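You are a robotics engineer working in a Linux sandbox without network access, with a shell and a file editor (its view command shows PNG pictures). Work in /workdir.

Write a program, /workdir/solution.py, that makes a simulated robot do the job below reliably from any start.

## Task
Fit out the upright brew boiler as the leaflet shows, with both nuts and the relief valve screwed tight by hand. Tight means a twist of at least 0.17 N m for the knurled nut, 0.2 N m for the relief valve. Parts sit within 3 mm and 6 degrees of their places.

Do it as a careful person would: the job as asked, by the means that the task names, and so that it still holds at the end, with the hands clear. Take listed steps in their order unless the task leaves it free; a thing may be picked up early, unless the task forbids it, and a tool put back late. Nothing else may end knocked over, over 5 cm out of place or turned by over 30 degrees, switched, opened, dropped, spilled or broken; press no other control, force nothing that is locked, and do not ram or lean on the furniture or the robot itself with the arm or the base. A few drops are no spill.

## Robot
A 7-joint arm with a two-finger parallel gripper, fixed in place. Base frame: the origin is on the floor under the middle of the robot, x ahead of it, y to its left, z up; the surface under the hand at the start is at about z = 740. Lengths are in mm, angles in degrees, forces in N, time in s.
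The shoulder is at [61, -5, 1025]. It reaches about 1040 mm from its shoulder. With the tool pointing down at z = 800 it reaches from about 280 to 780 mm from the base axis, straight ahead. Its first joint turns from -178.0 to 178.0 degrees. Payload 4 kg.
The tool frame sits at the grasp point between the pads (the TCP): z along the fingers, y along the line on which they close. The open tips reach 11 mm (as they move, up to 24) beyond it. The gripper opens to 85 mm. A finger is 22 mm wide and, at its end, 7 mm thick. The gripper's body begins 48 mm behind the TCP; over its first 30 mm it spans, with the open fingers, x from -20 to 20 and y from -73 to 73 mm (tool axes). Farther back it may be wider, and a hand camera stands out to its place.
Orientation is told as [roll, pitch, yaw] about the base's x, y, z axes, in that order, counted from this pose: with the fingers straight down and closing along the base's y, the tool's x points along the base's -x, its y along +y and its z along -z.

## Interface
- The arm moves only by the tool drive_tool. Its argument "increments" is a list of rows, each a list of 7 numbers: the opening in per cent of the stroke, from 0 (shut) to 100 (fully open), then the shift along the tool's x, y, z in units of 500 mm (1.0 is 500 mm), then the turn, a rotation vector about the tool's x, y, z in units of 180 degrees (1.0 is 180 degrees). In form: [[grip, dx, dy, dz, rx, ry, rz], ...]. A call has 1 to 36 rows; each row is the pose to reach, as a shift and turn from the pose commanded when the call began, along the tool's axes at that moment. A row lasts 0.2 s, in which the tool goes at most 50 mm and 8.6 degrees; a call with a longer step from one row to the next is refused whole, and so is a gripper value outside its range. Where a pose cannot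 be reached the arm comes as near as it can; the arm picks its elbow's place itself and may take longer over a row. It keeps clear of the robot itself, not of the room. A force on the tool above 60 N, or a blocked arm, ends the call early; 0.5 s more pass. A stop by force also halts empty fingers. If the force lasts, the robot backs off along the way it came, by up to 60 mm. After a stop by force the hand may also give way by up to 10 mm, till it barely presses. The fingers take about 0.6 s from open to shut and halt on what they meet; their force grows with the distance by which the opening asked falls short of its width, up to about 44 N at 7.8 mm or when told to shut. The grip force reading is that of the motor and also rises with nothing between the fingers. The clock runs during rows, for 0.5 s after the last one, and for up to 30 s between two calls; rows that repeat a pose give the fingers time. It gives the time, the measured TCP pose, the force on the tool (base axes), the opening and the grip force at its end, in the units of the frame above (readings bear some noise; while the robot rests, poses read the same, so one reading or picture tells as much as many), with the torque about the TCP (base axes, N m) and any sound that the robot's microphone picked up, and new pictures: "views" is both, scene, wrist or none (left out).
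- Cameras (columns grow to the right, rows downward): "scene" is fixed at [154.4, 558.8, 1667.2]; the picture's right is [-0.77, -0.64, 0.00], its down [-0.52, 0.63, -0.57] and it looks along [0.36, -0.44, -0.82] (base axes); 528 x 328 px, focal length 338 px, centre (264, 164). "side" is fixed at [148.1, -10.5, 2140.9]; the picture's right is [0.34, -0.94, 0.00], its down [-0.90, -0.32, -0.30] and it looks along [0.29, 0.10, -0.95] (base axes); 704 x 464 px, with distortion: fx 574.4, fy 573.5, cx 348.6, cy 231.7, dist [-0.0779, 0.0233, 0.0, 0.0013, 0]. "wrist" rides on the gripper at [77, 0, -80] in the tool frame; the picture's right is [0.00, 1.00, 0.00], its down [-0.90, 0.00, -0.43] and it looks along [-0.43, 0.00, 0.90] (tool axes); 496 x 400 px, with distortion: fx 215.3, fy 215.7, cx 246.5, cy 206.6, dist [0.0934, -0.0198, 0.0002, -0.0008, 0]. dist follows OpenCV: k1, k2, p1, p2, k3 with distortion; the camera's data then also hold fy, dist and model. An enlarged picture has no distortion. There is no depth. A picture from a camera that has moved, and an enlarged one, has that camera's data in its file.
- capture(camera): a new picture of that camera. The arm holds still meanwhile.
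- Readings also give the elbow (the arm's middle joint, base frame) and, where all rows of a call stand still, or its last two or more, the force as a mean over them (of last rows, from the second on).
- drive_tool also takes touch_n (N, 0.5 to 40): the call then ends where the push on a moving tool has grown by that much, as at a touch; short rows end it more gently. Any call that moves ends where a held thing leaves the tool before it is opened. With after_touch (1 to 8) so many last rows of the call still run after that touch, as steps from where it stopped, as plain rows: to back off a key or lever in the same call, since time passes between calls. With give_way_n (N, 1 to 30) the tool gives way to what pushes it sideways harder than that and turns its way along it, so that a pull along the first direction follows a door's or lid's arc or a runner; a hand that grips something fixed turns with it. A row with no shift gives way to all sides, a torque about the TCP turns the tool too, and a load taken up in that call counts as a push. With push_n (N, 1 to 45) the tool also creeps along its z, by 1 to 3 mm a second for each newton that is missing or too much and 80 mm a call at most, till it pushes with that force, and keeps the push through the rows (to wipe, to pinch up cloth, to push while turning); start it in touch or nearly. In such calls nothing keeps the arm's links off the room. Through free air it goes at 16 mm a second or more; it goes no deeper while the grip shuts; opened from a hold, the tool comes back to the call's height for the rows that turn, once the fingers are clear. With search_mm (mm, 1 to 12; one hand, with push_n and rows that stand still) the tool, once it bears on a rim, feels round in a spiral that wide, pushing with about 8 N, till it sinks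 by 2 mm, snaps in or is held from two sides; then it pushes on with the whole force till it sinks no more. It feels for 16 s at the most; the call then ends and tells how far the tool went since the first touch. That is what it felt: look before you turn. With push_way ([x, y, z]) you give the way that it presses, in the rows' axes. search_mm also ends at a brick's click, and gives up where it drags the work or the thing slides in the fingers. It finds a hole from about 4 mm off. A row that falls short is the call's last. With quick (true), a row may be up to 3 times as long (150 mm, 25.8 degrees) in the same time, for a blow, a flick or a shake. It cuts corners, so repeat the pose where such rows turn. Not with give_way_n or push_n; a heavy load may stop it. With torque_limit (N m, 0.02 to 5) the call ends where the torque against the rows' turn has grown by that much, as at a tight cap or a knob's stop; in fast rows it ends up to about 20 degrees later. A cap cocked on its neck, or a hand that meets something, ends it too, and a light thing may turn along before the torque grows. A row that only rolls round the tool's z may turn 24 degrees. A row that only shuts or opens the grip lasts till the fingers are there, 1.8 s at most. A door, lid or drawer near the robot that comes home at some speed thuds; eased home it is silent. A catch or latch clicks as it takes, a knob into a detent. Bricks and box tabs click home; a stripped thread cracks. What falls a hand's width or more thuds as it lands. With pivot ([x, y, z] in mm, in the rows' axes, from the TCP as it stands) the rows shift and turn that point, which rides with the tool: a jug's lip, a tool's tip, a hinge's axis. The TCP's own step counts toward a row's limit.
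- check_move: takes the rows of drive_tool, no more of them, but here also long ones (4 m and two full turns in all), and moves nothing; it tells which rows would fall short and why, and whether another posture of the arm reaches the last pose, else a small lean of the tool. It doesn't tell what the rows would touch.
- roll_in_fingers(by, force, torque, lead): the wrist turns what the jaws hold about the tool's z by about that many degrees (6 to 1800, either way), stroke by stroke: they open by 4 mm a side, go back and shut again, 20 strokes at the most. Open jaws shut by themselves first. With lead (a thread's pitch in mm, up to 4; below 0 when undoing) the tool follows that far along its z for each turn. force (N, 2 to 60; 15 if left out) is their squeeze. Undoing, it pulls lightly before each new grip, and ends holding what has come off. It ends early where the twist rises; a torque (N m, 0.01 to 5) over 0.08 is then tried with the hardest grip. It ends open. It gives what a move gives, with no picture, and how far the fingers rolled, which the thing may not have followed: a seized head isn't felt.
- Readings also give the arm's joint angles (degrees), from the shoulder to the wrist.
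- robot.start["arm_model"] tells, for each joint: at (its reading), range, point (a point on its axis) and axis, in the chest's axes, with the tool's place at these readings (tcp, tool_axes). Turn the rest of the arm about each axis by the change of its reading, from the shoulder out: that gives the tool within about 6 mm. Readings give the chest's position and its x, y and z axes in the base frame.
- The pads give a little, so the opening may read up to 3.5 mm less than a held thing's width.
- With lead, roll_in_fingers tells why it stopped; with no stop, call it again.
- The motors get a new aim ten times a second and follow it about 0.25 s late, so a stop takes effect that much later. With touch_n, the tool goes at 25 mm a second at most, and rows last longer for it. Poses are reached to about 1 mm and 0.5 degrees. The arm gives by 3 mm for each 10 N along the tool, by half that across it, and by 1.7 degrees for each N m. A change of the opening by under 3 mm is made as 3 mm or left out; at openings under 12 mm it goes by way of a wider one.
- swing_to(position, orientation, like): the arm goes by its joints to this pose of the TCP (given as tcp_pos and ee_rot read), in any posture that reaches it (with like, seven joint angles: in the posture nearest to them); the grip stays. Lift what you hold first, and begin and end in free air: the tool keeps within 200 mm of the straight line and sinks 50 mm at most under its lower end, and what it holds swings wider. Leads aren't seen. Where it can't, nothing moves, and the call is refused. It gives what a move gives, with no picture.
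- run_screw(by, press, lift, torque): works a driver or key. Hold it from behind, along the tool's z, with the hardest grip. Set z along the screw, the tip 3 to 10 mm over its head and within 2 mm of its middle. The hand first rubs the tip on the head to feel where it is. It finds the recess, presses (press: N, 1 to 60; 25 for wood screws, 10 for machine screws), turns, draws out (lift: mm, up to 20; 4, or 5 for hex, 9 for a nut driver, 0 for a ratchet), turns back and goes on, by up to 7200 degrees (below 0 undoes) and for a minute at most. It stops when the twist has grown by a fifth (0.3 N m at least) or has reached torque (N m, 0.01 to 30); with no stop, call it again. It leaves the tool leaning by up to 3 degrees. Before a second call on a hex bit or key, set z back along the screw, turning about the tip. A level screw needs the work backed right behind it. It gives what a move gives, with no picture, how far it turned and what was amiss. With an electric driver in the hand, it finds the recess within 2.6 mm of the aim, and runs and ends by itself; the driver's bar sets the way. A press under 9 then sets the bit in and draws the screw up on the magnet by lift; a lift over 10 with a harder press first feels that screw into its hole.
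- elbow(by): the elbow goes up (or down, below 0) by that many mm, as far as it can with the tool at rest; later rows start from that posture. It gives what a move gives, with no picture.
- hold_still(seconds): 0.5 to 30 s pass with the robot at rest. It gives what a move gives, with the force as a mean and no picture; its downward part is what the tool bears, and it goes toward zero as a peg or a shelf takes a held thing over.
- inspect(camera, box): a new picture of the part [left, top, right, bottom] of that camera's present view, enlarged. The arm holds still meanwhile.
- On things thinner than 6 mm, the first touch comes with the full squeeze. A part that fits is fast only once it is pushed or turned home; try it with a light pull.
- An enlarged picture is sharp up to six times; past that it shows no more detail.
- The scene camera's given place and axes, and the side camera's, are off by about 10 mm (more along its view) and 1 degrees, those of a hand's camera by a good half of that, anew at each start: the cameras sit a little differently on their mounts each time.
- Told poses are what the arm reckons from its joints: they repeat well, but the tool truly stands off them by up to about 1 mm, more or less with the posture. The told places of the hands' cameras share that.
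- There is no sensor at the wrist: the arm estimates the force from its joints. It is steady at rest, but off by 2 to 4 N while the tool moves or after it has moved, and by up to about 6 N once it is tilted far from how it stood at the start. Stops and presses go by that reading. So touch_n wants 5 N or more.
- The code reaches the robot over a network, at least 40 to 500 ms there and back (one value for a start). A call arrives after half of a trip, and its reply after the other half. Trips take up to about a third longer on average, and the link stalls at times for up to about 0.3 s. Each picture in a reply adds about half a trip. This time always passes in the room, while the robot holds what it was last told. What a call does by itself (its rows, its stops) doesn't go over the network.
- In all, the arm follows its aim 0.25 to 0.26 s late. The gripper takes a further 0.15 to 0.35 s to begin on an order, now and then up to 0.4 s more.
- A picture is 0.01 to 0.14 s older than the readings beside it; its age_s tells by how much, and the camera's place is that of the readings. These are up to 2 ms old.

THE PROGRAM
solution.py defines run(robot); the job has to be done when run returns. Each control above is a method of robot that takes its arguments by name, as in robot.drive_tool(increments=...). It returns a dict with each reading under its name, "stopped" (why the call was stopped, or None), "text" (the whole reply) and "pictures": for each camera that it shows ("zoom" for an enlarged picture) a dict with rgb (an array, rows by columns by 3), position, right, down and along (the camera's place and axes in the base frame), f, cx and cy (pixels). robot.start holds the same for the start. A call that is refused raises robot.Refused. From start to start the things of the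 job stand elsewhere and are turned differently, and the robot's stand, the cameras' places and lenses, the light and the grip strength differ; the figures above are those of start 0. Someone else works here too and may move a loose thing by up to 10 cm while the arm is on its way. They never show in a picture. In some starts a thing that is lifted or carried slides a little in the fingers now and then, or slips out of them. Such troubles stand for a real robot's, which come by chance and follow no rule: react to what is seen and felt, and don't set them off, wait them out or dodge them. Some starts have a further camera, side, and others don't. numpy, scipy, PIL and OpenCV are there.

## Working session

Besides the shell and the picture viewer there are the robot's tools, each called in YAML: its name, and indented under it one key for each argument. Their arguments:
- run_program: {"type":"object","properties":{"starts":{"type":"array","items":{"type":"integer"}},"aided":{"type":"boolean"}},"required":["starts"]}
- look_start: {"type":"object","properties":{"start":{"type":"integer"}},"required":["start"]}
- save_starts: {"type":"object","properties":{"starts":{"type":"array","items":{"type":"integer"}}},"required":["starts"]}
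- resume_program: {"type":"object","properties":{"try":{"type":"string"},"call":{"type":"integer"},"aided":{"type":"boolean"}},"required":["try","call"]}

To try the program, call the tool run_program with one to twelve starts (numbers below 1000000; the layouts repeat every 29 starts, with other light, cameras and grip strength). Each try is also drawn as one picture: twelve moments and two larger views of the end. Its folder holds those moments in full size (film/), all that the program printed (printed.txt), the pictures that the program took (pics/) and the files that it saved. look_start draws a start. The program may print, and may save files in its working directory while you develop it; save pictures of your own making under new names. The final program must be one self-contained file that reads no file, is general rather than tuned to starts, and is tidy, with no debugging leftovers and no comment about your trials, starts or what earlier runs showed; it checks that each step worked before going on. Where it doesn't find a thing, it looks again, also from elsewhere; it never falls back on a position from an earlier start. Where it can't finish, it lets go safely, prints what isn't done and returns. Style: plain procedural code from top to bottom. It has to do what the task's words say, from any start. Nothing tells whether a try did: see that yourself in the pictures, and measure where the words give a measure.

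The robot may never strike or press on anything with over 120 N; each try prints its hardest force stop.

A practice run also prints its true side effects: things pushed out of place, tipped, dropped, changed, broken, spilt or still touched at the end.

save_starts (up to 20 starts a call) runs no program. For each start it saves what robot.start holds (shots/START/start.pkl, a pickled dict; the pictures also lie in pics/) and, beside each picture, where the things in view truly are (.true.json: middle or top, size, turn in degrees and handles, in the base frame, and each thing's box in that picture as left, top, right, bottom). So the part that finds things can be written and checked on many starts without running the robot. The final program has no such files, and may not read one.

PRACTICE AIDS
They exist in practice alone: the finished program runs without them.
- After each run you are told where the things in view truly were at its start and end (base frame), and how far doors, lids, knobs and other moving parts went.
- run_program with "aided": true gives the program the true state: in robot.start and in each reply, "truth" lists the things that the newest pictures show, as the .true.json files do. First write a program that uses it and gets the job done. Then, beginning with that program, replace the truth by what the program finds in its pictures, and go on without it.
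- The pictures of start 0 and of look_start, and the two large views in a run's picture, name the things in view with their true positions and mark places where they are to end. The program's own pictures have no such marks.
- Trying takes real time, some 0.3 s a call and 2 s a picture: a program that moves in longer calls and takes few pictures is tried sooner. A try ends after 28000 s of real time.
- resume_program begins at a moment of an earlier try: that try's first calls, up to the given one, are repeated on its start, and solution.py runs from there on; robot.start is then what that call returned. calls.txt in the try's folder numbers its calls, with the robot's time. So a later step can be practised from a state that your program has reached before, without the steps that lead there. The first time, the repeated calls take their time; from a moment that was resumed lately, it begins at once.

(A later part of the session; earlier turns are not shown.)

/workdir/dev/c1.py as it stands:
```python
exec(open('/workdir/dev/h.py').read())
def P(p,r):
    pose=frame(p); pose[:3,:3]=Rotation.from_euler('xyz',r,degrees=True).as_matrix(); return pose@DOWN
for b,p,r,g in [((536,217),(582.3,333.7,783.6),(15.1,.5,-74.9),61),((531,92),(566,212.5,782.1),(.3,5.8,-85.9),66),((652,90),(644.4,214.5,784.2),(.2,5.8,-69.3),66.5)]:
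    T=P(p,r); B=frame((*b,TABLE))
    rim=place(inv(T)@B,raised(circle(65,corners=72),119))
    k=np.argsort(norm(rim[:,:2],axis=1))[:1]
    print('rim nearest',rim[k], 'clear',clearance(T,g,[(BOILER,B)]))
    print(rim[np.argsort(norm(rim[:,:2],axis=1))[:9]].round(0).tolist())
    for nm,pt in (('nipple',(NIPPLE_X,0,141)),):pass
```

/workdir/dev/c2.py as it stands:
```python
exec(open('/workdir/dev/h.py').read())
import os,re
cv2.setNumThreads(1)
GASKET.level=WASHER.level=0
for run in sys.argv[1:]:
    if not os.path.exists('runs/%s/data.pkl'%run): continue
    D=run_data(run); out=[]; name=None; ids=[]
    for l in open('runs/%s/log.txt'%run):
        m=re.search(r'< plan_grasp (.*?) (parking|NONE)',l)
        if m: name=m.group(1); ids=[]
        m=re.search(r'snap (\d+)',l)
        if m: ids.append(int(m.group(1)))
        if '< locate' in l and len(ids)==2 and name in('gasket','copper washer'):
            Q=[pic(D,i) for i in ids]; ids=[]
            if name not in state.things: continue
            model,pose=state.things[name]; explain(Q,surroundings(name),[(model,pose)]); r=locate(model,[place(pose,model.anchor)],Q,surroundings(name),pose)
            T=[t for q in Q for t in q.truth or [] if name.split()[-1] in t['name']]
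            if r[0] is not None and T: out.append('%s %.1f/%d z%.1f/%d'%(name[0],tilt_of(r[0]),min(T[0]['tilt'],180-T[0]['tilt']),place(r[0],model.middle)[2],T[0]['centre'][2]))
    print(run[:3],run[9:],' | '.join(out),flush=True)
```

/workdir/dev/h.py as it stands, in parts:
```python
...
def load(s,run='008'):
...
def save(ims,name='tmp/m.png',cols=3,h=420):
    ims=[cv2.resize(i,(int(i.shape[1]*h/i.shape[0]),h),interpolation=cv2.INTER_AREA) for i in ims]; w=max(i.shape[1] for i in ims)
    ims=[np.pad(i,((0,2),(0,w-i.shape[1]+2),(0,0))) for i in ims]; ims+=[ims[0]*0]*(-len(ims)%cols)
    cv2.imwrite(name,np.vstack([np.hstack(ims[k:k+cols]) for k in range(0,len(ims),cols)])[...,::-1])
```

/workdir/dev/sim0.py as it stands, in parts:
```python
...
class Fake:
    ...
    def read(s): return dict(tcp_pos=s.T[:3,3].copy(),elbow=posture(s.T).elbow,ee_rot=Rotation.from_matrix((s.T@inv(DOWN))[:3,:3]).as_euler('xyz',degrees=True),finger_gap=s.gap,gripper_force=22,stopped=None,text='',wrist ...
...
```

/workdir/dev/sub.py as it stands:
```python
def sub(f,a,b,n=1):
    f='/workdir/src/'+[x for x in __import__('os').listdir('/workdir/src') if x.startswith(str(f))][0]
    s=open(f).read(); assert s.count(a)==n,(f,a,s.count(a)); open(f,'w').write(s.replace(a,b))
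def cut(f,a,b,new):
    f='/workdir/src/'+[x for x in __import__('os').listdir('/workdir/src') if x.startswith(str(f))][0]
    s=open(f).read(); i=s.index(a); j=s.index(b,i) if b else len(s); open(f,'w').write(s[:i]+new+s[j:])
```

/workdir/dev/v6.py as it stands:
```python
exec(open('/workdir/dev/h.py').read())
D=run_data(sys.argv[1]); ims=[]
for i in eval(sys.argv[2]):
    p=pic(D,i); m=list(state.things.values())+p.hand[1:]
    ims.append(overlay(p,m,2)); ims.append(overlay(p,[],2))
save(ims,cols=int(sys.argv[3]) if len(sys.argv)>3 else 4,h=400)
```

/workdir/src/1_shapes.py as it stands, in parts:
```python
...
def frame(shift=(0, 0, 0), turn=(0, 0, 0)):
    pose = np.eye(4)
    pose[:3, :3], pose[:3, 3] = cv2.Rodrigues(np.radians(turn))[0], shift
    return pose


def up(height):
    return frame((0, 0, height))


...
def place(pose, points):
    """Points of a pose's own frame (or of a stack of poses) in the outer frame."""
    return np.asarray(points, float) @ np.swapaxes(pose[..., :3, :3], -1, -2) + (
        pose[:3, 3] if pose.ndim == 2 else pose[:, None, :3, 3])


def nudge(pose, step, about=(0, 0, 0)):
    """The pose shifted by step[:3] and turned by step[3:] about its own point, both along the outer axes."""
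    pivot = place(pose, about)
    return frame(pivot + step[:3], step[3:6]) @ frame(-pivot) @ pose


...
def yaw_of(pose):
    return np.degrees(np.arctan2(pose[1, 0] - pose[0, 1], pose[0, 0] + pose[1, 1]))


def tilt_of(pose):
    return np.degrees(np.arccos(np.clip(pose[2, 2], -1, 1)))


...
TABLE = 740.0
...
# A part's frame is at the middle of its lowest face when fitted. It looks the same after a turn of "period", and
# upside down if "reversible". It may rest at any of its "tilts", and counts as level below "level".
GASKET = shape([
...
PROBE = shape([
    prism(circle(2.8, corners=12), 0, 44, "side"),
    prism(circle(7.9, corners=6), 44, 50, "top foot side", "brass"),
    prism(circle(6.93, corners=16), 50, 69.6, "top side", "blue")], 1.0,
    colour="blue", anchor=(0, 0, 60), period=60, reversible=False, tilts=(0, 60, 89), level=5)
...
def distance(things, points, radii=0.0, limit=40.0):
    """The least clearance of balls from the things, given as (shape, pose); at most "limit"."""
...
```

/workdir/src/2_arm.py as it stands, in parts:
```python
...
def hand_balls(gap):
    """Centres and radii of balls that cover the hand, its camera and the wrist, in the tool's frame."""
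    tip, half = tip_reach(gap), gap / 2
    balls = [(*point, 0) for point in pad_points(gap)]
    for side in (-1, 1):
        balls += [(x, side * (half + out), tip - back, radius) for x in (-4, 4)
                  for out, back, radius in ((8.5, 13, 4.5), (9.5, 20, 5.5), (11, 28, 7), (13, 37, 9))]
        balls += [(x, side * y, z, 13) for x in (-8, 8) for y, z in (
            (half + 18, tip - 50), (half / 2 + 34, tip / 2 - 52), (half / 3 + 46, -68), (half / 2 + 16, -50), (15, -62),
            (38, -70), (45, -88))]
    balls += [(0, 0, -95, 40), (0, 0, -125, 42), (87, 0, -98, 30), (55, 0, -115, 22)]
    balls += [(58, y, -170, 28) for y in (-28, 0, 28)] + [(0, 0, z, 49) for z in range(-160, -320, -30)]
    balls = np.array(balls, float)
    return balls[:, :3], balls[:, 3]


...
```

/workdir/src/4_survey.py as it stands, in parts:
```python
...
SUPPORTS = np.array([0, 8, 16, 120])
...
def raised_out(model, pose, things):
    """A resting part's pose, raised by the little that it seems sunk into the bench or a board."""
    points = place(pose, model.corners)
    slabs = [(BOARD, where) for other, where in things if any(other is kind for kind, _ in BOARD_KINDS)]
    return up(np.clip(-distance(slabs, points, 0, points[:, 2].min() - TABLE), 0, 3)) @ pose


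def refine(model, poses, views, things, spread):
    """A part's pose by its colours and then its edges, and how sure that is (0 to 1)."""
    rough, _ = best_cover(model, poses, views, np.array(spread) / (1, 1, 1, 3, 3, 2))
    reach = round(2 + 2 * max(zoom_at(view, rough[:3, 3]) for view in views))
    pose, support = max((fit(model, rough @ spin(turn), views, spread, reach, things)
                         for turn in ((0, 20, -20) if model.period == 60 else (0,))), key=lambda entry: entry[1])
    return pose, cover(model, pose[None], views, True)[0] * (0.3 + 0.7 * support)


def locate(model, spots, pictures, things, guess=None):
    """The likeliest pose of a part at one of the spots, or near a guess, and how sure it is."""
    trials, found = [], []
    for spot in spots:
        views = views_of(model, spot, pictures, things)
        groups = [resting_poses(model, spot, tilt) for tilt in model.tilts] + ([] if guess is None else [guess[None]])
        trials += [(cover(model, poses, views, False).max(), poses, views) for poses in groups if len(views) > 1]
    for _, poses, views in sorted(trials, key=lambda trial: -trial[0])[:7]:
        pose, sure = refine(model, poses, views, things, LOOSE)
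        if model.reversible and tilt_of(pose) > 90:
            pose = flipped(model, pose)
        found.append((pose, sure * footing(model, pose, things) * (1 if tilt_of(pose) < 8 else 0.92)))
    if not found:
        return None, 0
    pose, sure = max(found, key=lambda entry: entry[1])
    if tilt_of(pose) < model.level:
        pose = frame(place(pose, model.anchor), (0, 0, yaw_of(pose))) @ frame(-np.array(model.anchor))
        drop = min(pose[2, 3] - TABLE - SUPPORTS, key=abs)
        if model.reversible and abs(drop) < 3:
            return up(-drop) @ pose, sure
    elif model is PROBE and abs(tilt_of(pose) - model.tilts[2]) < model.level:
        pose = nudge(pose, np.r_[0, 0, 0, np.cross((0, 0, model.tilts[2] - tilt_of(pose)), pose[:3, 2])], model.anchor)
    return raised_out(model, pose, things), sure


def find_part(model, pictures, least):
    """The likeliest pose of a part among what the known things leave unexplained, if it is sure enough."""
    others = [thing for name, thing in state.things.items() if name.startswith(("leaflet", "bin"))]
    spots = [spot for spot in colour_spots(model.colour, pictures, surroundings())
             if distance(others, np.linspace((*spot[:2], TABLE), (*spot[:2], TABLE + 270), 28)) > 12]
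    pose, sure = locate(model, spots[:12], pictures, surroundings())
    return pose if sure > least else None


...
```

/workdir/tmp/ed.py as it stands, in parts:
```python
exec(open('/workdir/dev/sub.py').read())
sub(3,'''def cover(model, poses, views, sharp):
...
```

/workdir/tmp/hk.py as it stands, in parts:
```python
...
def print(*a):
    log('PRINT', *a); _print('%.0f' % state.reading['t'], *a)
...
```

```bash
cd /workdir && sed -n '/220.7 #113/,/heating element False/p' runs/030_start14/log.txt | grep -vE "plan_grasp|refine" | sed -E 's/ cpu.*//; s/ T \[[^]]*\]//; s/ q \[[^]]*\]//' | cut -c1-210 | head -90
```

```text
 220.7 #113       . drive n=5 g=66.0 {'touch_n': 8} -> [641.7, 219.4, 765.8] [0.0, -6.2, -69.5] gap 66.5 F [0.0, 1.1, 0.7]  
 222.2 #114       . drive n=1 g=51.0  -> [642.5, 219.6, 766.0] [0.0, -6.2, -69.5] gap 54.0 F [-0.2, 1.3, 0.4]  
 223.6 #115       . drive n=3 g=51.0  -> [642.1, 219.6, 800.7] [0.0, -6.2, -69.5] gap 54.0 F [0.3, 1.0, -0.3]  
 224.7 #115   > put_in gasket
 224.7 #116     . drive n=15 g=51.0  -> [585.1, 34.6, 1009.5] [0.1, -6.1, -141.7] gap 54.0 F [0.2, 1.2, -0.1]  
 229.1 #117     snap 41
 229.1 #117       fit boiler [653.   90.3 816.6] yaw 128.5 tilt 0.4 moved [0.2 0.1 0. ] [-0. -0.  0.] support 0.92
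 229.1 #117     < track_boiler True [653.6  90.4 740.8] yaw 128.5 tilt 0.4 truth [([652.0, 90.0, 816.0], 128.0, 0)]
 229.1 #118     snap 42
 229.1 #118     held moved True [-0.5 -0.4  0.7] [ 0.  0. -0.] world [582.9  33.2 992.5] yaw 128.3 tilt 0.1 truth [([583.0, 33.0, 992.0], -51.0, 3)]
 229.1 #119     . drive n=5 g=51.0  -> [668.6, 75.6, 918.3] [0.1, -5.7, -141.6] gap 54.0 F [0.1, -0.4, -0.1]  
 231.9 #120     . drive n=2 g=51.0  -> [669.6, 73.6, 918.5] [0.1, -5.8, -141.6] gap 54.0 F [0.5, -0.3, 0.3]  
 233.0 #121     . drive n=2 g=51.0  -> [668.5, 73.9, 918.6] [0.1, -5.7, -141.1] gap 54.0 F [1.2, -0.5, -0.2]  
 234.0 #122     . drive n=17 g=51.0 {'touch_n': 6} -> [668.2, 74.6, 887.2] [0.6, -5.9, -141.7] gap 54.0 F [0.3, 0.1, 1.1] stopped in row 16: the force on the tool changed by as much as was asked; the commanded 
 237.8 #123     . drive n=1 g=62.0  -> [668.1, 74.6, 887.2] [0.6, -5.9, -141.7] gap 62.9 F [0.6, 0.3, 0.2]  
 238.8 #124     . drive n=2 g=62.0  -> [670.6, 76.4, 916.5] [0.6, -5.9, -141.7] gap 62.9 F [0.6, 0.7, -0.3]  
 239.8 #124   > check gasket
 239.8 #125     . drive n=5 g=62.0  -> [595.4, 16.6, 1002.0] [-0.3, 0.1, -141.3] gap 62.9 F [-0.2, 0.0, 1.0]  
 241.3 #126     snap 43
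 241.3 #127     . drive n=4 g=62.0  -> [666.9, 73.6, 1000.0] [0.1, -0.2, -141.9] gap 62.9 F [-0.9, 1.3, -0.1]  
 242.8 #128     snap 44
 242.8 #128     fit gasket [666.9  73.3 868.4] yaw 128.6 tilt 2.4 moved [-0.  -0.7  0.1] [0.  2.2 0.1] support 0.83
 242.8 #128 PRINT gasket True
 242.8 #128 > install heating element
 242.8 #128   > take heating element
 242.8 #129     . drive n=13 g=62.0  -> [518.8, -190.2, 941.6] [0.1, -0.2, -64.5] gap 62.9 F [0.0, 0.2, -0.8]  
 246.4 #130     snap 45
 246.4 #131     . drive n=4 g=62.0  -> [479.8, -108.8, 942.5] [0.1, 0.2, -64.5] gap 62.9 F [0.7, -1.4, 0.3]  
 247.9 #132     snap 46
 247.9 #132     < locate heating element [ 482.7 -108.1  794.8] yaw 25.4 tilt 3.5 sure 0.63 truth [([479.0, -109.0, 790.0], -155.0, 0)]
 247.9 #132     > pick heating element
 247.9 #133       . drive n=1 g=66.0  -> [480.3, -109.0, 942.5] [0.1, 0.2, -64.5] gap 66.0 F [0.6, -0.7, -0.5]  
 250.1 #134       . drive n=3 g=66.0  -> [476.3, -110.6, 895.3] [3.5, 0.0, -64.5] gap 66.0 F [1.3, 0.5, 0.5]  
 251.3 #135       . drive n=4 g=66.0  -> [479.1, -110.0, 862.1] [3.5, 0.0, -64.5] gap 65.5 F [0.7, 1.7, 0.3]  
 252.7 #136       . drive n=5 g=66.0 {'touch_n': 8} -> [480.6, -109.9, 844.7] [3.5, 0.0, -64.5] gap 65.5 F [1.1, 0.4, 0.0]  
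 254.2 #137       . drive n=1 g=0.0  -> [480.2, -110.0, 844.9] [3.5, 0.0, -64.5] gap 54.5 F [0.9, 0.4, -0.1]  
 255.9 #138       . drive n=3 g=0.0  -> [480.1, -109.1, 880.5] [3.5, 0.0, -64.5] gap 54.5 F [0.2, 1.2, -4.8]  
 257.1 #138   > put_in heating element
 257.1 #139     . drive n=13 g=0.0  -> [592.0, 40.0, 999.0] [0.2, 0.3, -141.6] gap 54.5 F [-0.4, 0.3, -4.0]  
 260.3 #140     snap 47
 260.3 #140       fit boiler [653.2  90.3 816.6] yaw 128.6 tilt 0.4 moved [-0.1 -0.2 -0. ] [-0.  -0.   0.1] support 0.83
 260.3 #140     < track_boiler True [653.8  90.5 740.8] yaw 128.6 tilt 0.4 truth [([652.0, 90.0, 816.0], 128.0, 0)]
 260.3 #141     snap 48
 260.3 #141     held moved True [-0.5  0.4  0. ] [ 0.1  0.1 -0.2] world [592.5  40.3 949. ] yaw -51.5 tilt 0.4 truth [([590.0, 42.0, 944.0], 128.0, 4)]
 260.3 #142     . drive n=9 g=0.0  -> [666.8, 73.3, 980.0] [0.2, 0.3, -141.6] gap 54.5 F [-0.1, 0.9, -5.2]  
 263.6 #143     . drive n=36 g=0.0 {'touch_n': 6} -> [666.9, 72.5, 966.3] [0.8, 0.4, -141.6] gap 54.5 F [0.6, -0.4, -4.6] stopped in row 8: the force on the tool changed by as much as was asked; the commanded p
 265.7 #144     . drive n=3 g=0.0  -> [666.4, 71.2, 979.3] [0.6, 0.1, -141.3] gap 54.5 F [3.0, -2.0, -5.5]  
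 266.9 #145     . drive n=8 g=0.0  -> [590.9, 41.3, 1000.2] [-0.3, 0.5, -141.6] gap 54.5 F [0.1, 0.9, -5.6]  
 269.1 #146     snap 49
 269.1 #146       fit boiler [653.1  90.4 816.6] yaw 128.4 tilt 0.4 moved [0.2 0.  0. ] [ 0.   0.  -0.1] support 0.84
 269.1 #146     < track_boiler True [653.6  90.6 740.8] yaw 128.4 tilt 0.4 truth [([652.0, 90.0, 816.0], 128.0, 0)]
 269.1 #147     snap 50
 269.1 #147     held moved True [ 0.1 -0.1 -0. ] [0.  0.  0.1] world [591.3  42.2 950.2] yaw -51.6 tilt 0.7 truth [([589.0, 44.0, 945.0], 128.0, 4)]
 269.1 #148     . drive n=8 g=0.0  -> [666.1, 73.3, 979.8] [0.2, 0.3, -141.6] gap 54.5 F [0.4, 0.8, -4.4]  
 272.4 #149     . drive n=36 g=0.0 {'touch_n': 6} -> [666.6, 72.5, 974.4] [0.3, 0.6, -141.6] gap 54.5 F [0.7, 1.6, -2.7] stopped in row 5: the force on the tool changed by as much as was asked; the commanded po
 274.0 #150     . drive n=2 g=0.0  -> [665.2, 73.2, 980.1] [0.2, 0.1, -141.6] gap 54.5 F [0.6, 0.7, -4.6]  
 274.9 #151     . drive n=8 g=0.0  -> [592.3, 39.8, 1000.2] [0.4, 0.3, -141.6] gap 54.5 F [0.6, 1.6, -4.0]  
 277.2 #152     snap 51
 277.2 #152       fit boiler [653.1  90.2 816.6] yaw 128.5 tilt 0.4 moved [-0.2  0.1  0. ] [-0. -0.  0.] support 0.90
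 277.2 #152     < track_boiler True [653.6  90.3 740.8] yaw 128.5 tilt 0.4 truth [([652.0, 90.0, 816.0], 128.0, 0)]
 277.2 #153     snap 52
 277.2 #153     held moved True [ 0.1  0.  -0. ] [0.1 0.  0. ] world [592.9  40.1 950.2] yaw -51.6 tilt 0.4 truth [([591.0, 42.0, 945.0], 128.0, 3)]
 277.2 #154     . drive n=9 g=0.0  -> [664.8, 72.3, 980.1] [0.4, 0.3, -141.0] gap 54.5 F [0.4, 0.5, -3.7]  
 280.6 #155     . drive n=36 g=0.0 {'touch_n': 6} -> [665.0, 71.9, 974.5] [0.5, 0.5, -141.5] gap 54.5 F [0.8, 0.6, -2.6] stopped in row 5: the force on the tool changed by as much as was asked; the commanded po
 282.2 #156     . drive n=2 g=0.0  -> [665.1, 71.8, 980.2] [-0.2, 0.0, -141.5] gap 54.5 F [0.5, -0.1, -3.5]  
 283.1 #157     . drive n=8 g=0.0  -> [590.9, 40.0, 999.7] [0.6, 0.3, -141.6] gap 54.5 F [0.8, 1.1, -4.6]  
 285.4 #158     snap 53
 285.4 #158       fit boiler [653.1  90.1 816.6] yaw 128.5 tilt 0.4 moved [-0.1  0.  -0. ] [-0.  -0.   0.1] support 0.88
 285.4 #158     < track_boiler True [653.7  90.2 740.8] yaw 128.5 tilt 0.4 truth [([652.0, 90.0, 816.0], 128.0, 0)]
 285.4 #159     snap 54
 285.4 #159     held moved True [-0.   0.   0.1] [ 0.1  0.  -0. ] world [591.6  40.2 949.7] yaw -51.6 tilt 0.5 truth [([590.0, 42.0, 945.0], 128.0, 3)]
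 285.4 #160     . drive n=9 g=0.0  -> [667.9, 73.1, 980.2] [0.5, 0.5, -141.6] gap 54.5 F [0.0, 0.5, -4.5]  
 288.8 #161     . drive n=36 g=0.0 {'touch_n': 6} -> [667.5, 73.4, 974.4] [0.5, 0.5, -141.6] gap 54.5 F [0.6, 1.3, -2.2] stopped in row 5: the force on the tool changed by as much as was asked; the commanded po
 290.4 #162     . drive n=2 g=0.0  -> [667.2, 73.6, 980.5] [0.4, 0.0, -141.1] gap 54.5 F [0.2, 1.0, -3.6]  
 291.4 #163     . drive n=8 g=0.0  -> [591.1, 40.4, 999.7] [0.0, 0.3, -141.6] gap 54.5 F [0.9, 0.2, -4.8]  
 293.6 #164     snap 55
 293.6 #164       fit boiler [653.1  90.2 816.6] yaw 128.5 tilt 0.4 moved [ 0.1 -0.   0. ] [ 0.  0. -0.] support 0.86
 293.6 #164     < track_boiler True [653.6  90.3 740.8] yaw 128.5 tilt 0.4 truth [([652.0, 90.0, 816.0], 128.0, 0)]
 293.6 #165     snap 56
 293.6 #165     held moved True [ 0. -0. -0.] [0.1 0.  0.1] world [591.5  41.1 949.7] yaw -51.7 tilt 0.5 truth [([589.0, 42.0, 945.0], 128.0, 3)]
 293.6 #166     . drive n=9 g=0.0  -> [666.9, 71.5, 979.9] [0.7, 0.1, -141.6] gap 54.5 F [-0.4, 0.2, -4.9]  
 297.0 #167     . drive n=36 g=0.0 {'touch_n': 6} -> [667.5, 71.3, 974.4] [0.8, 0.6, -141.1] gap 54.5 F [-0.2, 0.7, -2.7] stopped in row 5: the force on the tool changed by as much as was asked; the commanded p
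 298.6 #168     . drive n=2 g=0.0  -> [666.6, 71.1, 979.5] [0.1, 0.0, -141.6] gap 54.5 F [0.1, 0.6, -4.6]  
 299.6 #169     . drive n=9 g=0.0  -> [591.7, 39.9, 1000.5] [0.5, 0.3, -141.1] gap 54.5 F [-0.3, 0.5, -3.9]  
 302.0 #170     snap 57
 302.0 #170       fit boiler [653.1  90.4 816.6] yaw 128.5 tilt 0.4 moved [ 0.1 -0.1 -0. ] [ 0.  0. -0.] support 0.84
 302.0 #170     < track_boiler True [653.7  90.5 740.8] yaw 128.5 tilt 0.4 truth [([652.0, 90.0, 816.0], 128.0, 0)]
 302.0 #171     snap 58
 302.0 #171     held moved True [-0. -0.  0.] [0.1 0.  0.1] world [592.3  40.3 950.5] yaw -51.3 tilt 0.5 truth [([590.0, 41.0, 946.0], 129.0, 3)]
 302.0 #172     . drive n=8 g=0.0  -> [665.6, 73.5, 980.3] [0.7, 0.1, -141.7] gap 54.5 F [-0.2, 0.4, -4.4]  
```

```bash
cd /workdir && OPENBLAS_NUM_THREADS=1 python3 dev/v6.py 030_start14 "[45,46,47,48]" 4; grep -n "heating element \[" runs/030_start14/log.txt | cut -c1-150 | head; grep -n "locate heating" runs/0{26,27,28,30}*/log.txt | sed -E 's/ +/ /g; s/runs.//; s/.log.txt:[0-9]+://; s/cpu.*//' | grep -v "tilt 0.0" | cut -c1-170
```

```text
36:  59.2 #33   < locate heating element [ 480.5 -108.7  794. ] yaw 25.6 tilt 0.0 sure 0.73 truth [([479.0, -109.0, 790.0], -155.0, 0)] cpu 3.5
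49:        heating element [ 480.5 -108.7  794. ] yaw 25.6 tilt 0.0
104: 126.1 #69       < locate heating element [ 480.3 -108.9  794. ] yaw 25.6 tilt 0.0 sure 0.73 truth [([479.0, -109.0, 790.0], -155.0, 0)] cpu 3.1
117:        heating element [ 480.3 -108.9  794. ] yaw 25.6 tilt 0.0
167: 190.8 #103     < locate heating element [ 480.3 -108.8  794. ] yaw 25.6 tilt 0.0 sure 0.73 truth [([479.0, -109.0, 790.0], -155.0, 0)] cpu 3.2
180:        heating element [ 480.3 -108.8  794. ] yaw 25.6 tilt 0.0
232: 247.9 #132     < locate heating element [ 482.7 -108.1  794.8] yaw 25.4 tilt 3.5 sure 0.63 truth [([479.0, -109.0, 790.0], -155.0, 0)] cpu 0.7
396: 394.1 #235     < locate heating element [ 450.4 -378.8  794.7] yaw 105.8 tilt 0.0 sure 0.67 truth [([449.0, -378.0, 790.0], -74.0, 0)] cpu 0.5
570: 561.3 #348     < locate heating element [ 448.  -376.6  794. ] yaw 106.4 tilt 0.0 sure 0.68 truth [([447.0, -376.0, 790.0], 107.0, 0)] cpu 0.5
736: 701.1 #453     < locate heating element [ 444.4 -371.9  794.1] yaw 46.6 tilt 0.0 sure 0.67 truth [([443.0, -372.0, 790.0], 46.0, 0)] cpu 0.5
026_start10 57.9 #33 < locate heating element [528.4 54.5 762. ] yaw 107.8 tilt 82.6 sure 0.58 truth [([528.0, 51.0, 762.0], -26.0, 83)] 
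026_start10 117.0 #61 < locate heating element [528.6 55. 762.4] yaw 107.4 tilt 81.7 sure 0.58 truth [([528.0, 51.0, 762.0], -26.0, 83)] 
027_start38 64.3 #33 < locate heating element [ 739.3 -269.9 762.4] yaw 20.5 tilt 81.5 sure 0.56 truth [([735.0, -270.0, 762.0], -115.0, 83)] 
027_start38 82.8 #42 < locate heating element [ 738. -270. 762.2] yaw 18.8 tilt 82.9 sure 0.61 truth [([735.0, -270.0, 762.0], -115.0, 83)] 
027_start39 71.1 #34 < locate heating element [528.2 55. 762.2] yaw 107.4 tilt 82.9 sure 0.63 truth [([528.0, 51.0, 762.0], -26.0, 83)] 
027_start39 97.3 #45 < locate heating element [528. 55.2 762.1] yaw 107.5 tilt 82.8 sure 0.62 truth [([528.0, 51.0, 762.0], -26.0, 83)] 
028_start10 57.1 #33 < locate heating element [528.5 54.5 761.9] yaw 107.3 tilt 82.4 sure 0.56 truth [([528.0, 51.0, 762.0], -26.0, 83)] 
028_start10 112.2 #60 < locate heating element [528.8 54.8 761.9] yaw 107.8 tilt 82.5 sure 0.57 truth [([528.0, 51.0, 762.0], -26.0, 83)] 
030_start12 828.5 #436 < locate heating element [528.6 116.9 863.9] yaw 127.3 tilt 8.6 sure 0.21 truth [([514.0, 107.0, 830.0], -64.0, 0)] 
030_start12 886.7 #463 < locate heating element [515.3 112.2 835.4] yaw 116.3 tilt 6.1 sure 0.46 truth [([514.0, 107.0, 830.0], -64.0, 0)] 
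030_start121034.6 #532 < locate heating element [516.6 114.3 839. ] yaw 115.9 tilt 10.6 sure 0.39 truth [([514.0, 107.0, 830.0], -64.0, 0)] 
030_start121093.9 #559 < locate heating element [521.7 111. 845.6] yaw 122.6 tilt 7.2 sure 0.27 truth [([514.0, 107.0, 830.0], -64.0, 0)] 
030_start14 247.9 #132 < locate heating element [ 482.7 -108.1 794.8] yaw 25.4 tilt 3.5 sure 0.63 truth [([479.0, -109.0, 790.0], -155.0, 0)] 
030_start3 622.3 #335 < locate heating element [511.5 217.4 898.9] yaw 110.5 tilt 166.9 sure 0.43 truth [([516.0, 223.0, 830.0], 178.0, 0)] 
030_start3 648.6 #339 < locate heating element [517.3 223.1 833.2] yaw -1.6 tilt 3.6 sure 0.61 truth [([516.0, 223.0, 830.0], 178.0, 0)] 
```

View /workdir/tmp/m.png

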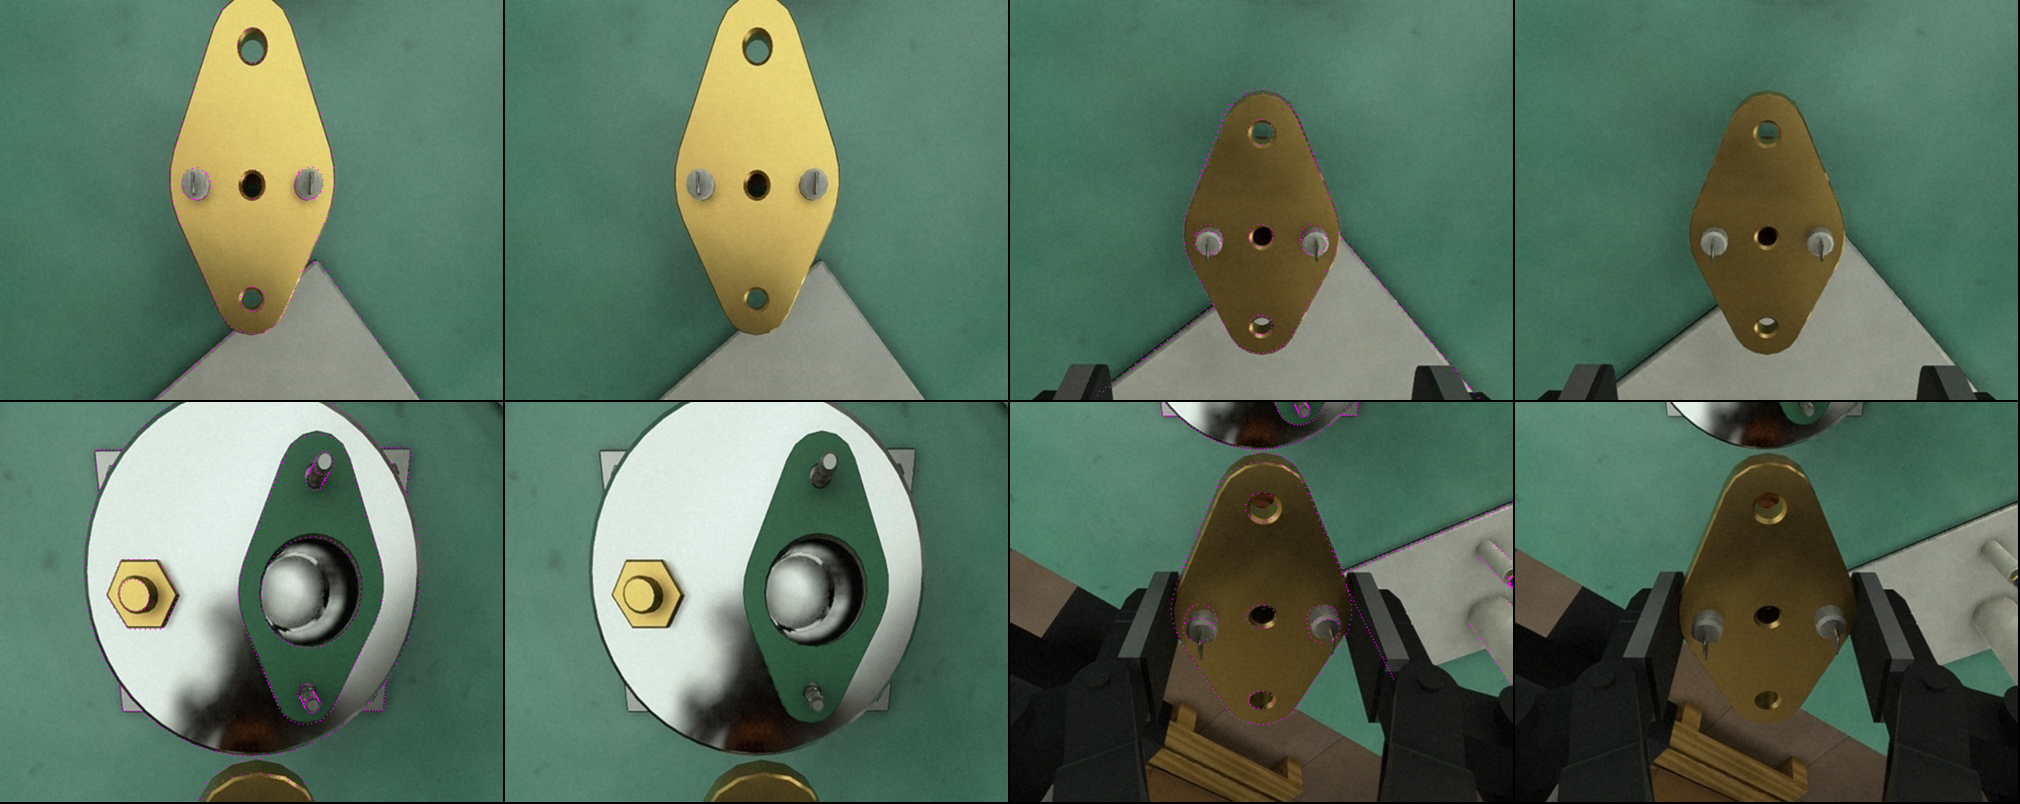

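```bash
cd /workdir && ls shots | sort -n | tr '\n' ' '; python3 - <<'E'
import glob,json
for s in sorted(map(int,[p.split('/')[-1] for p in glob.glob('/workdir/shots/*')])):
    T={}
    for f in glob.glob('/workdir/shots/%d/pics/*.true.json'%s):
        d=json.load(open(f))
        if isinstance(d,dict): d=d.get('things') or d.get('truth') or list(d.values())[0]
        for t in d: T[(t['name'],tuple(t['centre']))]=t
    print(s,[(t['name'].split()[-1][:4],int(t['centre'][2]),t.get('tilt')) for t in T.values() if any(w in t['name'] for w in('element','valve','nut','probe'))])
E
for r in runs/0{26,27,28,30}_*; do awk -v r=$r '/> put_in/{n=$4" "$5" "$6; c=0; on=1} on&&/touch_n.: 6/{c++} /> (check|tighten)|PRINT/{if(on&&c>1)print r,n,c; on=0}' $r/log.txt; done
```

```text
0 1 2 3 4 5 6 7 8 9 10 11 12 13 14 15 16 17 18 19 0 [('elem', 790, 0), ('prob', 787, 0), ('nut', 746, 0), ('nut', 746, 0), ('valv', 760, 93)]
1 [('elem', 790, 0), ('prob', 787, 0), ('nut', 746, 0), ('nut', 754, 0), ('valv', 752, 93)]
2 [('elem', 790, 0), ('prob', 787, 0), ('nut', 746, 0), ('nut', 754, 0), ('valv', 752, 93)]
3 [('elem', 790, 0), ('prob', 787, 0), ('nut', 746, 0), ('nut', 754, 0), ('valv', 760, 93)]
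4 [('elem', 798, 0), ('prob', 787, 0), ('nut', 754, 0), ('nut', 746, 0), ('valv', 759, 74)]
5 [('elem', 790, 0), ('prob', 787, 0), ('nut', 746, 0), ('nut', 754, 0), ('valv', 752, 93)]
6 [('elem', 790, 0), ('prob', 787, 0), ('nut', 754, 0), ('nut', 746, 0), ('valv', 757, 78)]
7 [('elem', 790, 0), ('prob', 787, 0), ('nut', 754, 0), ('nut', 754, 0), ('valv', 758, 78)]
8 [('elem', 790, 0), ('prob', 787, 0), ('nut', 750, 23), ('nut', 746, 0), ('valv', 752, 93)]
9 [('elem', 762, 83), ('prob', 787, 0), ('nut', 746, 0), ('nut', 746, 0), ('valv', 760, 93)]
10 [('elem', 762, 83), ('prob', 787, 0), ('nut', 746, 0), ('nut', 746, 0), ('valv', 760, 93)]
11 [('elem', 790, 0), ('prob', 787, 0), ('nut', 754, 0), ('nut', 751, 28), ('valv', 752, 93)]
12 [('elem', 790, 0), ('prob', 787, 0), ('nut', 746, 0), ('nut', 746, 0), ('valv', 752, 93)]
13 [('elem', 790, 0), ('prob', 787, 0), ('nut', 746, 0), ('nut', 754, 0), ('valv', 760, 93)]
14 [('elem', 790, 0), ('prob', 787, 0), ('nut', 754, 0), ('nut', 752, 37), ('valv', 752, 93)]
15 [('elem', 790, 0), ('prob', 787, 0), ('nut', 746, 0), ('nut', 752, 37), ('valv', 760, 93)]
16 [('elem', 790, 0), ('prob', 787, 0), ('nut', 746, 0), ('nut', 746, 0), ('valv', 758, 76)]
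17 [('elem', 790, 0), ('prob', 787, 0), ('nut', 746, 0), ('nut', 746, 0), ('valv', 752, 93)]
18 [('elem', 798, 0), ('prob', 787, 0), ('nut', 746, 0), ('nut', 746, 0), ('valv', 752, 93)]
19 [('elem', 790, 0), ('prob', 787, 0), ('nut', 746, 0), ('nut', 746, 0), ('valv', 760, 93)]
runs/026_start1 put_in heating element 2
runs/026_start5 put_in heating element 2
runs/026_start7 put_in thermostat probe 3
runs/028_start17 put_in thermostat probe 2
runs/030_start0 put_in heating element 2
runs/030_start0 put_in heating element 2
runs/030_start11 put_in thermostat probe 3
runs/030_start14 put_in heating element 10
runs/030_start14 put_in heating element 10
runs/030_start14 put_in heating element 10
runs/030_start14 put_in heating element 10
runs/030_start3 put_in heating element 2
runs/030_start3 put_in heating element 2
```

```bash
cd /workdir && f(){ awk -v w="$2" '$0~"> put_in "w{on=1} /> (check|tighten)|PRINT/{if(on)exit} on' runs/$1/log.txt | grep -E "touch_n|held moved" | sed -E 's/ cpu.*//; s/ T \[[^]]*\]//; s/ q \[[^]]*\]//; s/the force on.*//; s/ +/ /g' | cut -c1-200; echo; }; f 026_start1 heating; f 026_start5 heating; f 026_start7 thermo; f 028_start17 thermo; f 030_start11 thermo; f 030_start0 heating
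```

```text
 126.4 #73 held moved True [-0.1 0.2 1.3] [0. 0.1 0.1] world [532.5 112.9 943.8] yaw 120.4 tilt 0.5 truth [([532.0, 112.0, 940.0], -60.0, 0)]
 131.6 #77 . drive n=36 g=0.0 {'touch_n': 6} -> [589.3, 172.5, 906.4] [-0.3, 0.0, -149.4] gap 54.0 F [0.7, 0.2, -6.1] stopped in row 28: 
 142.7 #81 held moved True [-0.3 0.1 0.4] [-0. -0.1 0.2] world [531.2 111.8 941.9] yaw 120.5 tilt 0.6 truth [([531.0, 111.0, 939.0], -59.0, 0)]
 148.8 #86 . drive n=36 g=0.0 {'touch_n': 6} -> [589.9, 172.9, 888.1] [-0.4, 0.0, -149.2] gap 54.0 F [-0.1, -1.3, -1.3] stopped in row 36: 

 127.0 #67 held moved True [ 0.2 -0.3 0.9] [0. 0. 0.5] world [634.4 151.5 944.4] yaw -103.1 tilt 0.4 truth [([634.0, 152.0, 941.0], -103.0, 0)]
 130.3 #69 . drive n=36 g=0.0 {'touch_n': 6} -> [699.8, 108.7, 914.5] [0.1, 0.6, 168.1] gap 54.0 F [1.7, 2.4, -0.8] stopped in row 27: 
 141.4 #73 held moved True [-0.9 -0. 5.4] [-0. 0.1 2.3] world [633.6 152.2 938.9] yaw -104.8 tilt 0.3 truth [([635.0, 152.0, 937.0], -106.0, 0)]
 145.2 #75 . drive n=36 g=0.0 {'touch_n': 6} -> [699.7, 107.6, 891.4] [0.1, 0.4, 170.6] gap 54.0 F [0.1, -0.8, -2.0] stopped in row 36: 

 763.1 #265 held moved True [-0.6 -0.6 -0.3] [ 0. 0. -0.] world [453.2 35.1 951.6] yaw -47.4 tilt 0.2 truth [([454.0, 35.0, 953.0], -171.0, 0)]
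 765.6 #267 . drive n=24 g=0.0 {'touch_n': 6} -> [511.7, 41.7, 952.1] [-0.4, 0.3, -168.1] gap 13.9 F [1.1, -0.1, 0.5] stopped in row 6: 
 770.0 #271 held moved True [ 0.2 0.2 -0.1] [0.1 0. 0. ] world [453.7 34.4 950.9] yaw -47.8 tilt 0.3 truth [([454.0, 34.0, 952.0], -172.0, 0)]
 772.4 #273 . drive n=24 g=0.0 {'touch_n': 6} -> [510.6, 42.4, 951.1] [0.1, 0.6, -168.1] gap 13.9 F [1.5, -1.3, -1.2] stopped in row 6: 
 777.0 #277 held moved True [-0. -0.1 -0. ] [0. 0. 0.1] world [453.5 34.9 950.7] yaw -48.3 tilt 0.2 truth [([454.0, 35.0, 952.0], -172.0, 0)]
 780.1 #280 . drive n=24 g=0.0 {'touch_n': 6} -> [510.2, 42.3, 908.8] [0.2, 0.4, -168.1] gap 13.9 F [2.4, -1.2, 2.6] stopped in row 23: 

 713.4 #205 held moved True [ 0.2 0.1 -0.1] [ 0. 0. -0.1] world [632.5 131.3 963. ] yaw 167.7 tilt 0.3 truth [([632.0, 131.0, 964.0], 51.0, 0)]
 719.5 #209 . drive n=24 g=0.0 {'touch_n': 6} -> [620.4, 85.4, 951.1] [-0.2, -0.6, 77.7] gap 13.9 F [0.7, 0.9, -1.5] stopped in row 6: 
 724.9 #213 held moved True [ 0.2 -0.1 -0.2] [-0. 0. -0.1] world [634. 130.5 964.3] yaw 167.8 tilt 0.3 truth [([634.0, 131.0, 965.0], 51.0, 0)]
 728.6 #215 . drive n=24 g=0.0 {'touch_n': 6} -> [620.8, 85.8, 909.4] [-0.3, -0.3, 77.3] gap 13.9 F [0.6, 2.5, -0.4] stopped in row 24: 

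 352.7 #166 held moved True [-0.1 -0.1 -0.1] [ 0.1 -0. 0.1] world [760.2 108. 939.1] yaw 71.8 tilt 0.5 truth [([759.0, 109.0, 939.0], 72.0, 2)]
 357.4 #169 . drive n=24 g=0.0 {'touch_n': 6} -> [693.9, 80.5, 945.7] [0.5, 45.7, -152.9] gap 13.7 F [-2.9, -1.2, -0.4] stopped in row 5: 
 362.6 #173 held moved True [ 0. 0.1 -0. ] [ 0.1 -0. 0.1] world [759.2 108.1 938.8] yaw 71.4 tilt 0.5 truth [([758.0, 109.0, 938.0], 72.0, 1)]
 366.2 #175 . drive n=24 g=0.0 {'touch_n': 6} -> [695.3, 81.2, 945.7] [0.5, 45.7, -153.4] gap 13.7 F [-1.9, -2.5, 0.4] stopped in row 6: 
 371.5 #179 held moved True [-0.5 -0.6 -0.3] [-0. 0.1 -0.1] world [758.8 108.4 939.5] yaw 71.2 tilt 0.4 truth [([758.0, 108.0, 938.0], 72.0, 1)]
 374.8 #181 . drive n=24 g=0.0 {'touch_n': 6} -> [694.9, 80.3, 904.6] [0.6, 45.6, -153.4] gap 13.7 F [-1.9, -3.0, 1.4] stopped in row 22: 

 385.1 #196 held moved True [-0.5 -0.1 0.8] [-0. 0.2 -0.4] world [619.3 91.1 963.1] yaw -158.8 tilt 0.5 truth [([619.0, 91.0, 960.0], -159.0, 0)]
 388.2 #198 . drive n=36 g=0.0 {'touch_n': 6} -> [567.6, 153.7, 885.2] [-0.4, 0.0, -69.3] gap 53.9 F [-1.0, -0.5, -1.4] stopped in row 36: 
```

```bash
cd /workdir && sed -e "s/^GASKET.level=WASHER.level=0/ELEMENT.level=NUT.level=VALVE.level=PROBE.level=0/; s/name in('gasket','copper washer')/name and name not in('gasket','copper washer')/; s/name\[0\],tilt_of/name.split()[-1][0],tilt_of/" -e "s/if r\[0\] is not None and T: out.append.*/T=sorted(T,key=lambda t:norm(place(r[0],model.middle)-t['centre'])) if r[0] is not None else []\n            if T and T[0]['tilt'] in (0,180): out.append('%s%.1f'%(name.split()[-1][0],tilt_of(r[0])))/" dev/c2.py > dev/c3.py; (OPENBLAS_NUM_THREADS=1 python3 dev/c3.py $(ls runs | grep -E "^0(26|27|29)_") > tmp/a.txt &  OPENBLAS_NUM_THREADS=1 python3 dev/c3.py $(ls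 runs | grep -E "^0(28|30)_") > tmp/b.txt; wait); cat tmp/a.txt tmp/b.txt | sed 's/ | / /g'
```

```text
026 1 e1.4 n2.8 n1.2 p0.6 v0.6
026 10 e1.6 n1.7 n3.4 n6.9
026 11 e1.0
026 2 e0.3 n2.5 n2.3 p2.1 v0.7
026 3 e1.5 n1.6 n4.4 p0.9 v0.7
026 5 e1.5 n5.3 n3.1 p2.1 p0.8 v0.2
026 7 e0.4 n0.9 n2.1 n1.6 n1.8 p4.7 v3.2
026 8 e1.0 n2.2 p0.6
027 29 e0.6 n1.8 n1.2 p2.0
027 30 e0.5 n4.0 n4.0 p1.3
027 31 e0.9 n4.3 n2.6 p3.1
027 33 e1.4 n2.8 n3.7 p1.1
027 34 e1.3 n3.1 n4.4 p1.6
027 35 e0.1 n2.9 n3.7 p1.1
027 36 e0.8 n3.4 n3.1 p1.6
027 38 n3.7 n2.9
027 39 n1.2 n1.2 p1.1
027 40 e0.7 n1.2 p1.8
029 0 e1.3 p3.0 n2.3 n2.6 n3.0 n4.8
029 12 e0.4 p0.9 n3.6 n2.5 n1.6 n74.1 n80.7 n58.3 n62.3 n59.1
029 3 e0.5 p0.4 n4.4 n4.3 n2.9 n2.9
029 6 e2.2 p0.3 p0.7 n2.6 n3.7 n2.7 n0.8 n0.8
028 10 e1.2 n4.9 n1.1 p1.0 v1.0
028 11 e2.2 n3.7 p0.5 v0.5
028 12 e0.3 n4.7 n4.6 p2.3 v0.4
028 13 e1.2 n1.8 n4.0 n4.5 n2.8 p1.2
028 14 e0.3 n1.9 p1.4 v0.3
028 16 e1.2 n3.1 n2.1 n2.1 n3.0 n2.2 n2.6 n2.6 n3.9 p2.8 v0.6
028 17 e0.5 n3.6 n6.4 p2.4 v0.7
028 8 e0.9 n2.2 p3.7 v0.8
030 0 e1.6 e1.1 e0.8 e0.5 p2.5
030 11 e2.8 p0.2 n4.6 n3.5 v0.8 v0.4
030 12 e0.6 e0.1 e0.5 p1.9 n4.2 n4.1 v0.3 v1.0
030 14 e3.4 e0.8 e0.4 e2.6 p2.3 n2.2 n2.1 v0.4 v0.4
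030 3 e0.3 e1.0 e1.6
030 6 e2.2 p0.6 n3.0 n0.2 n3.1 v0.1 v0.4
```

```bash
cd /workdir && cp -r src tmp/src_bak_0100 && python3 - <<'E'
exec(open('/workdir/dev/sub.py').read())
import re
f='/workdir/src/1_shapes.py'; s=open(f).read()
s=re.sub(r', level=\d+\)',')',s)
s=s.replace('It may rest at any of its "tilts", and counts as level below "level".','It may rest at any of its "tilts".')
open(f,'w').write(s)
cut(4,'    if tilt_of(pose) < model.level:','def find_part(','''    return levelled(model, pose, things), sure


''')
sub(4,'def refine(model','''def levelled(model, pose, things):
    """A resting part's pose, rid of a slight tilt that it cannot have. A flat part may lean on an edge, though."""
    tilt, anchor = tilt_of(pose), np.array(model.anchor)
    level = frame(place(pose, anchor), (0, 0, yaw_of(pose))) @ frame(-anchor)
    if tilt < 10 and model.reversible:
        drop = min(level[2, 3] - TABLE - SUPPORTS, key=abs)
        level = up(-drop * (abs(drop) < 3)) @ level
        under = place(level, [(0, 0, -3)])
        if tilt < 2.5 or distance(things, under, 0, under[0, 2] - TABLE) < 0:
            return level
    elif tilt < 10:
        pose = level
    elif model is PROBE and abs(tilt - model.tilts[2]) < 5:
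        pose = nudge(pose, np.r_[0, 0, 0, np.cross((0, 0, model.tilts[2] - tilt), pose[:3, 2])], anchor)
    return raised_out(model, pose, things)


def refine(model''')
sub(2,"balls += [(0, 0, -95, 40), (0, 0, -125, 42), (87, 0, -98, 30), (55, 0, -115, 22)]",
 "balls += [(x, y, -95, 38) for x in (-17, 17) for y in (-14, 14)]\n    balls += [(0, 0, -125, 50), (87, 0, -98, 30), (55, 0, -115, 22)]")
E
OPENBLAS_NUM_THREADS=1 python3 dev/c1.py | grep clear; grep -n "level" src/*.py | cut -c1-140
```

```text
rim nearest [[-43.71 -21.29 -84.24]] clear -8.859822778965796
rim nearest [[-48.21 -21.83 -82.31]] clear -2.862154559806932
rim nearest [[-50.49 -13.64 -80.36]] clear -2.1337197784774915
src/1_shapes.py:130:    levels = np.linspace(-half, half, 1 + int(np.ceil(half / 10))) if half > 1 else [0]
src/1_shapes.py:131:    return [np.r_[point, z] + solid.middle for ring in rings for point in ring for z in levels]
src/2_arm.py:55:    """With the elbow up: the elbow's place and axes there, z toward the wrist and y level."""
src/2_arm.py:173:    """The pose, moved level toward or away from the robot as far as the arm needs."""
src/2_arm.py:175:    level = norm(wrist[:2])
src/2_arm.py:177:    return frame(np.r_[wrist[:2] * (np.clip(level, *bounds) / level - 1), 0]) @ pose
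src/4_survey.py:127:        levels = [TABLE + support - lowest for support in SUPPORTS if abs(TABLE + support - lowest + anchor[2] - spot[2]
src/4_survey.py:128:        poses += [frame((*(spot - anchor)[:2], z)) @ pose for z in levels + [max(spot[2] - anchor[2], TABLE - lowest)]]
src/4_survey.py:146:def levelled(model, pose, things):
src/4_survey.py:149:    level = frame(place(pose, anchor), (0, 0, yaw_of(pose))) @ frame(-anchor)
src/4_survey.py:151:        drop = min(level[2, 3] - TABLE - SUPPORTS, key=abs)
src/4_survey.py:152:        level = up(-drop * (abs(drop) < 3)) @ level
src/4_survey.py:153:        under = place(level, [(0, 0, -3)])
src/4_survey.py:155:            return level
src/4_survey.py:157:        pose = level
src/4_survey.py:187:    return levelled(model, pose, things), sure
```

```bash
cd /workdir && python3 -c "
from PIL import Image
import numpy as np
ims=[]
for f,b in (('runs/030_start3/film/00_0s.png',(420,0,640,240)),('runs/030_start3/film/07_293s.png',(200,110,420,350)),('runs/030_start3/film/02_76s.png',(110,60,330,300))):
    im=Image.open(f).convert('RGB').crop(b).resize((660,720),Image.LANCZOS); ims.append((255*(np.array(im)/255)**0.55).astype(np.uint8))
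Image.fromarray(np.hstack(ims)).save('tmp/m.png')"
```

```text
(no output)
```

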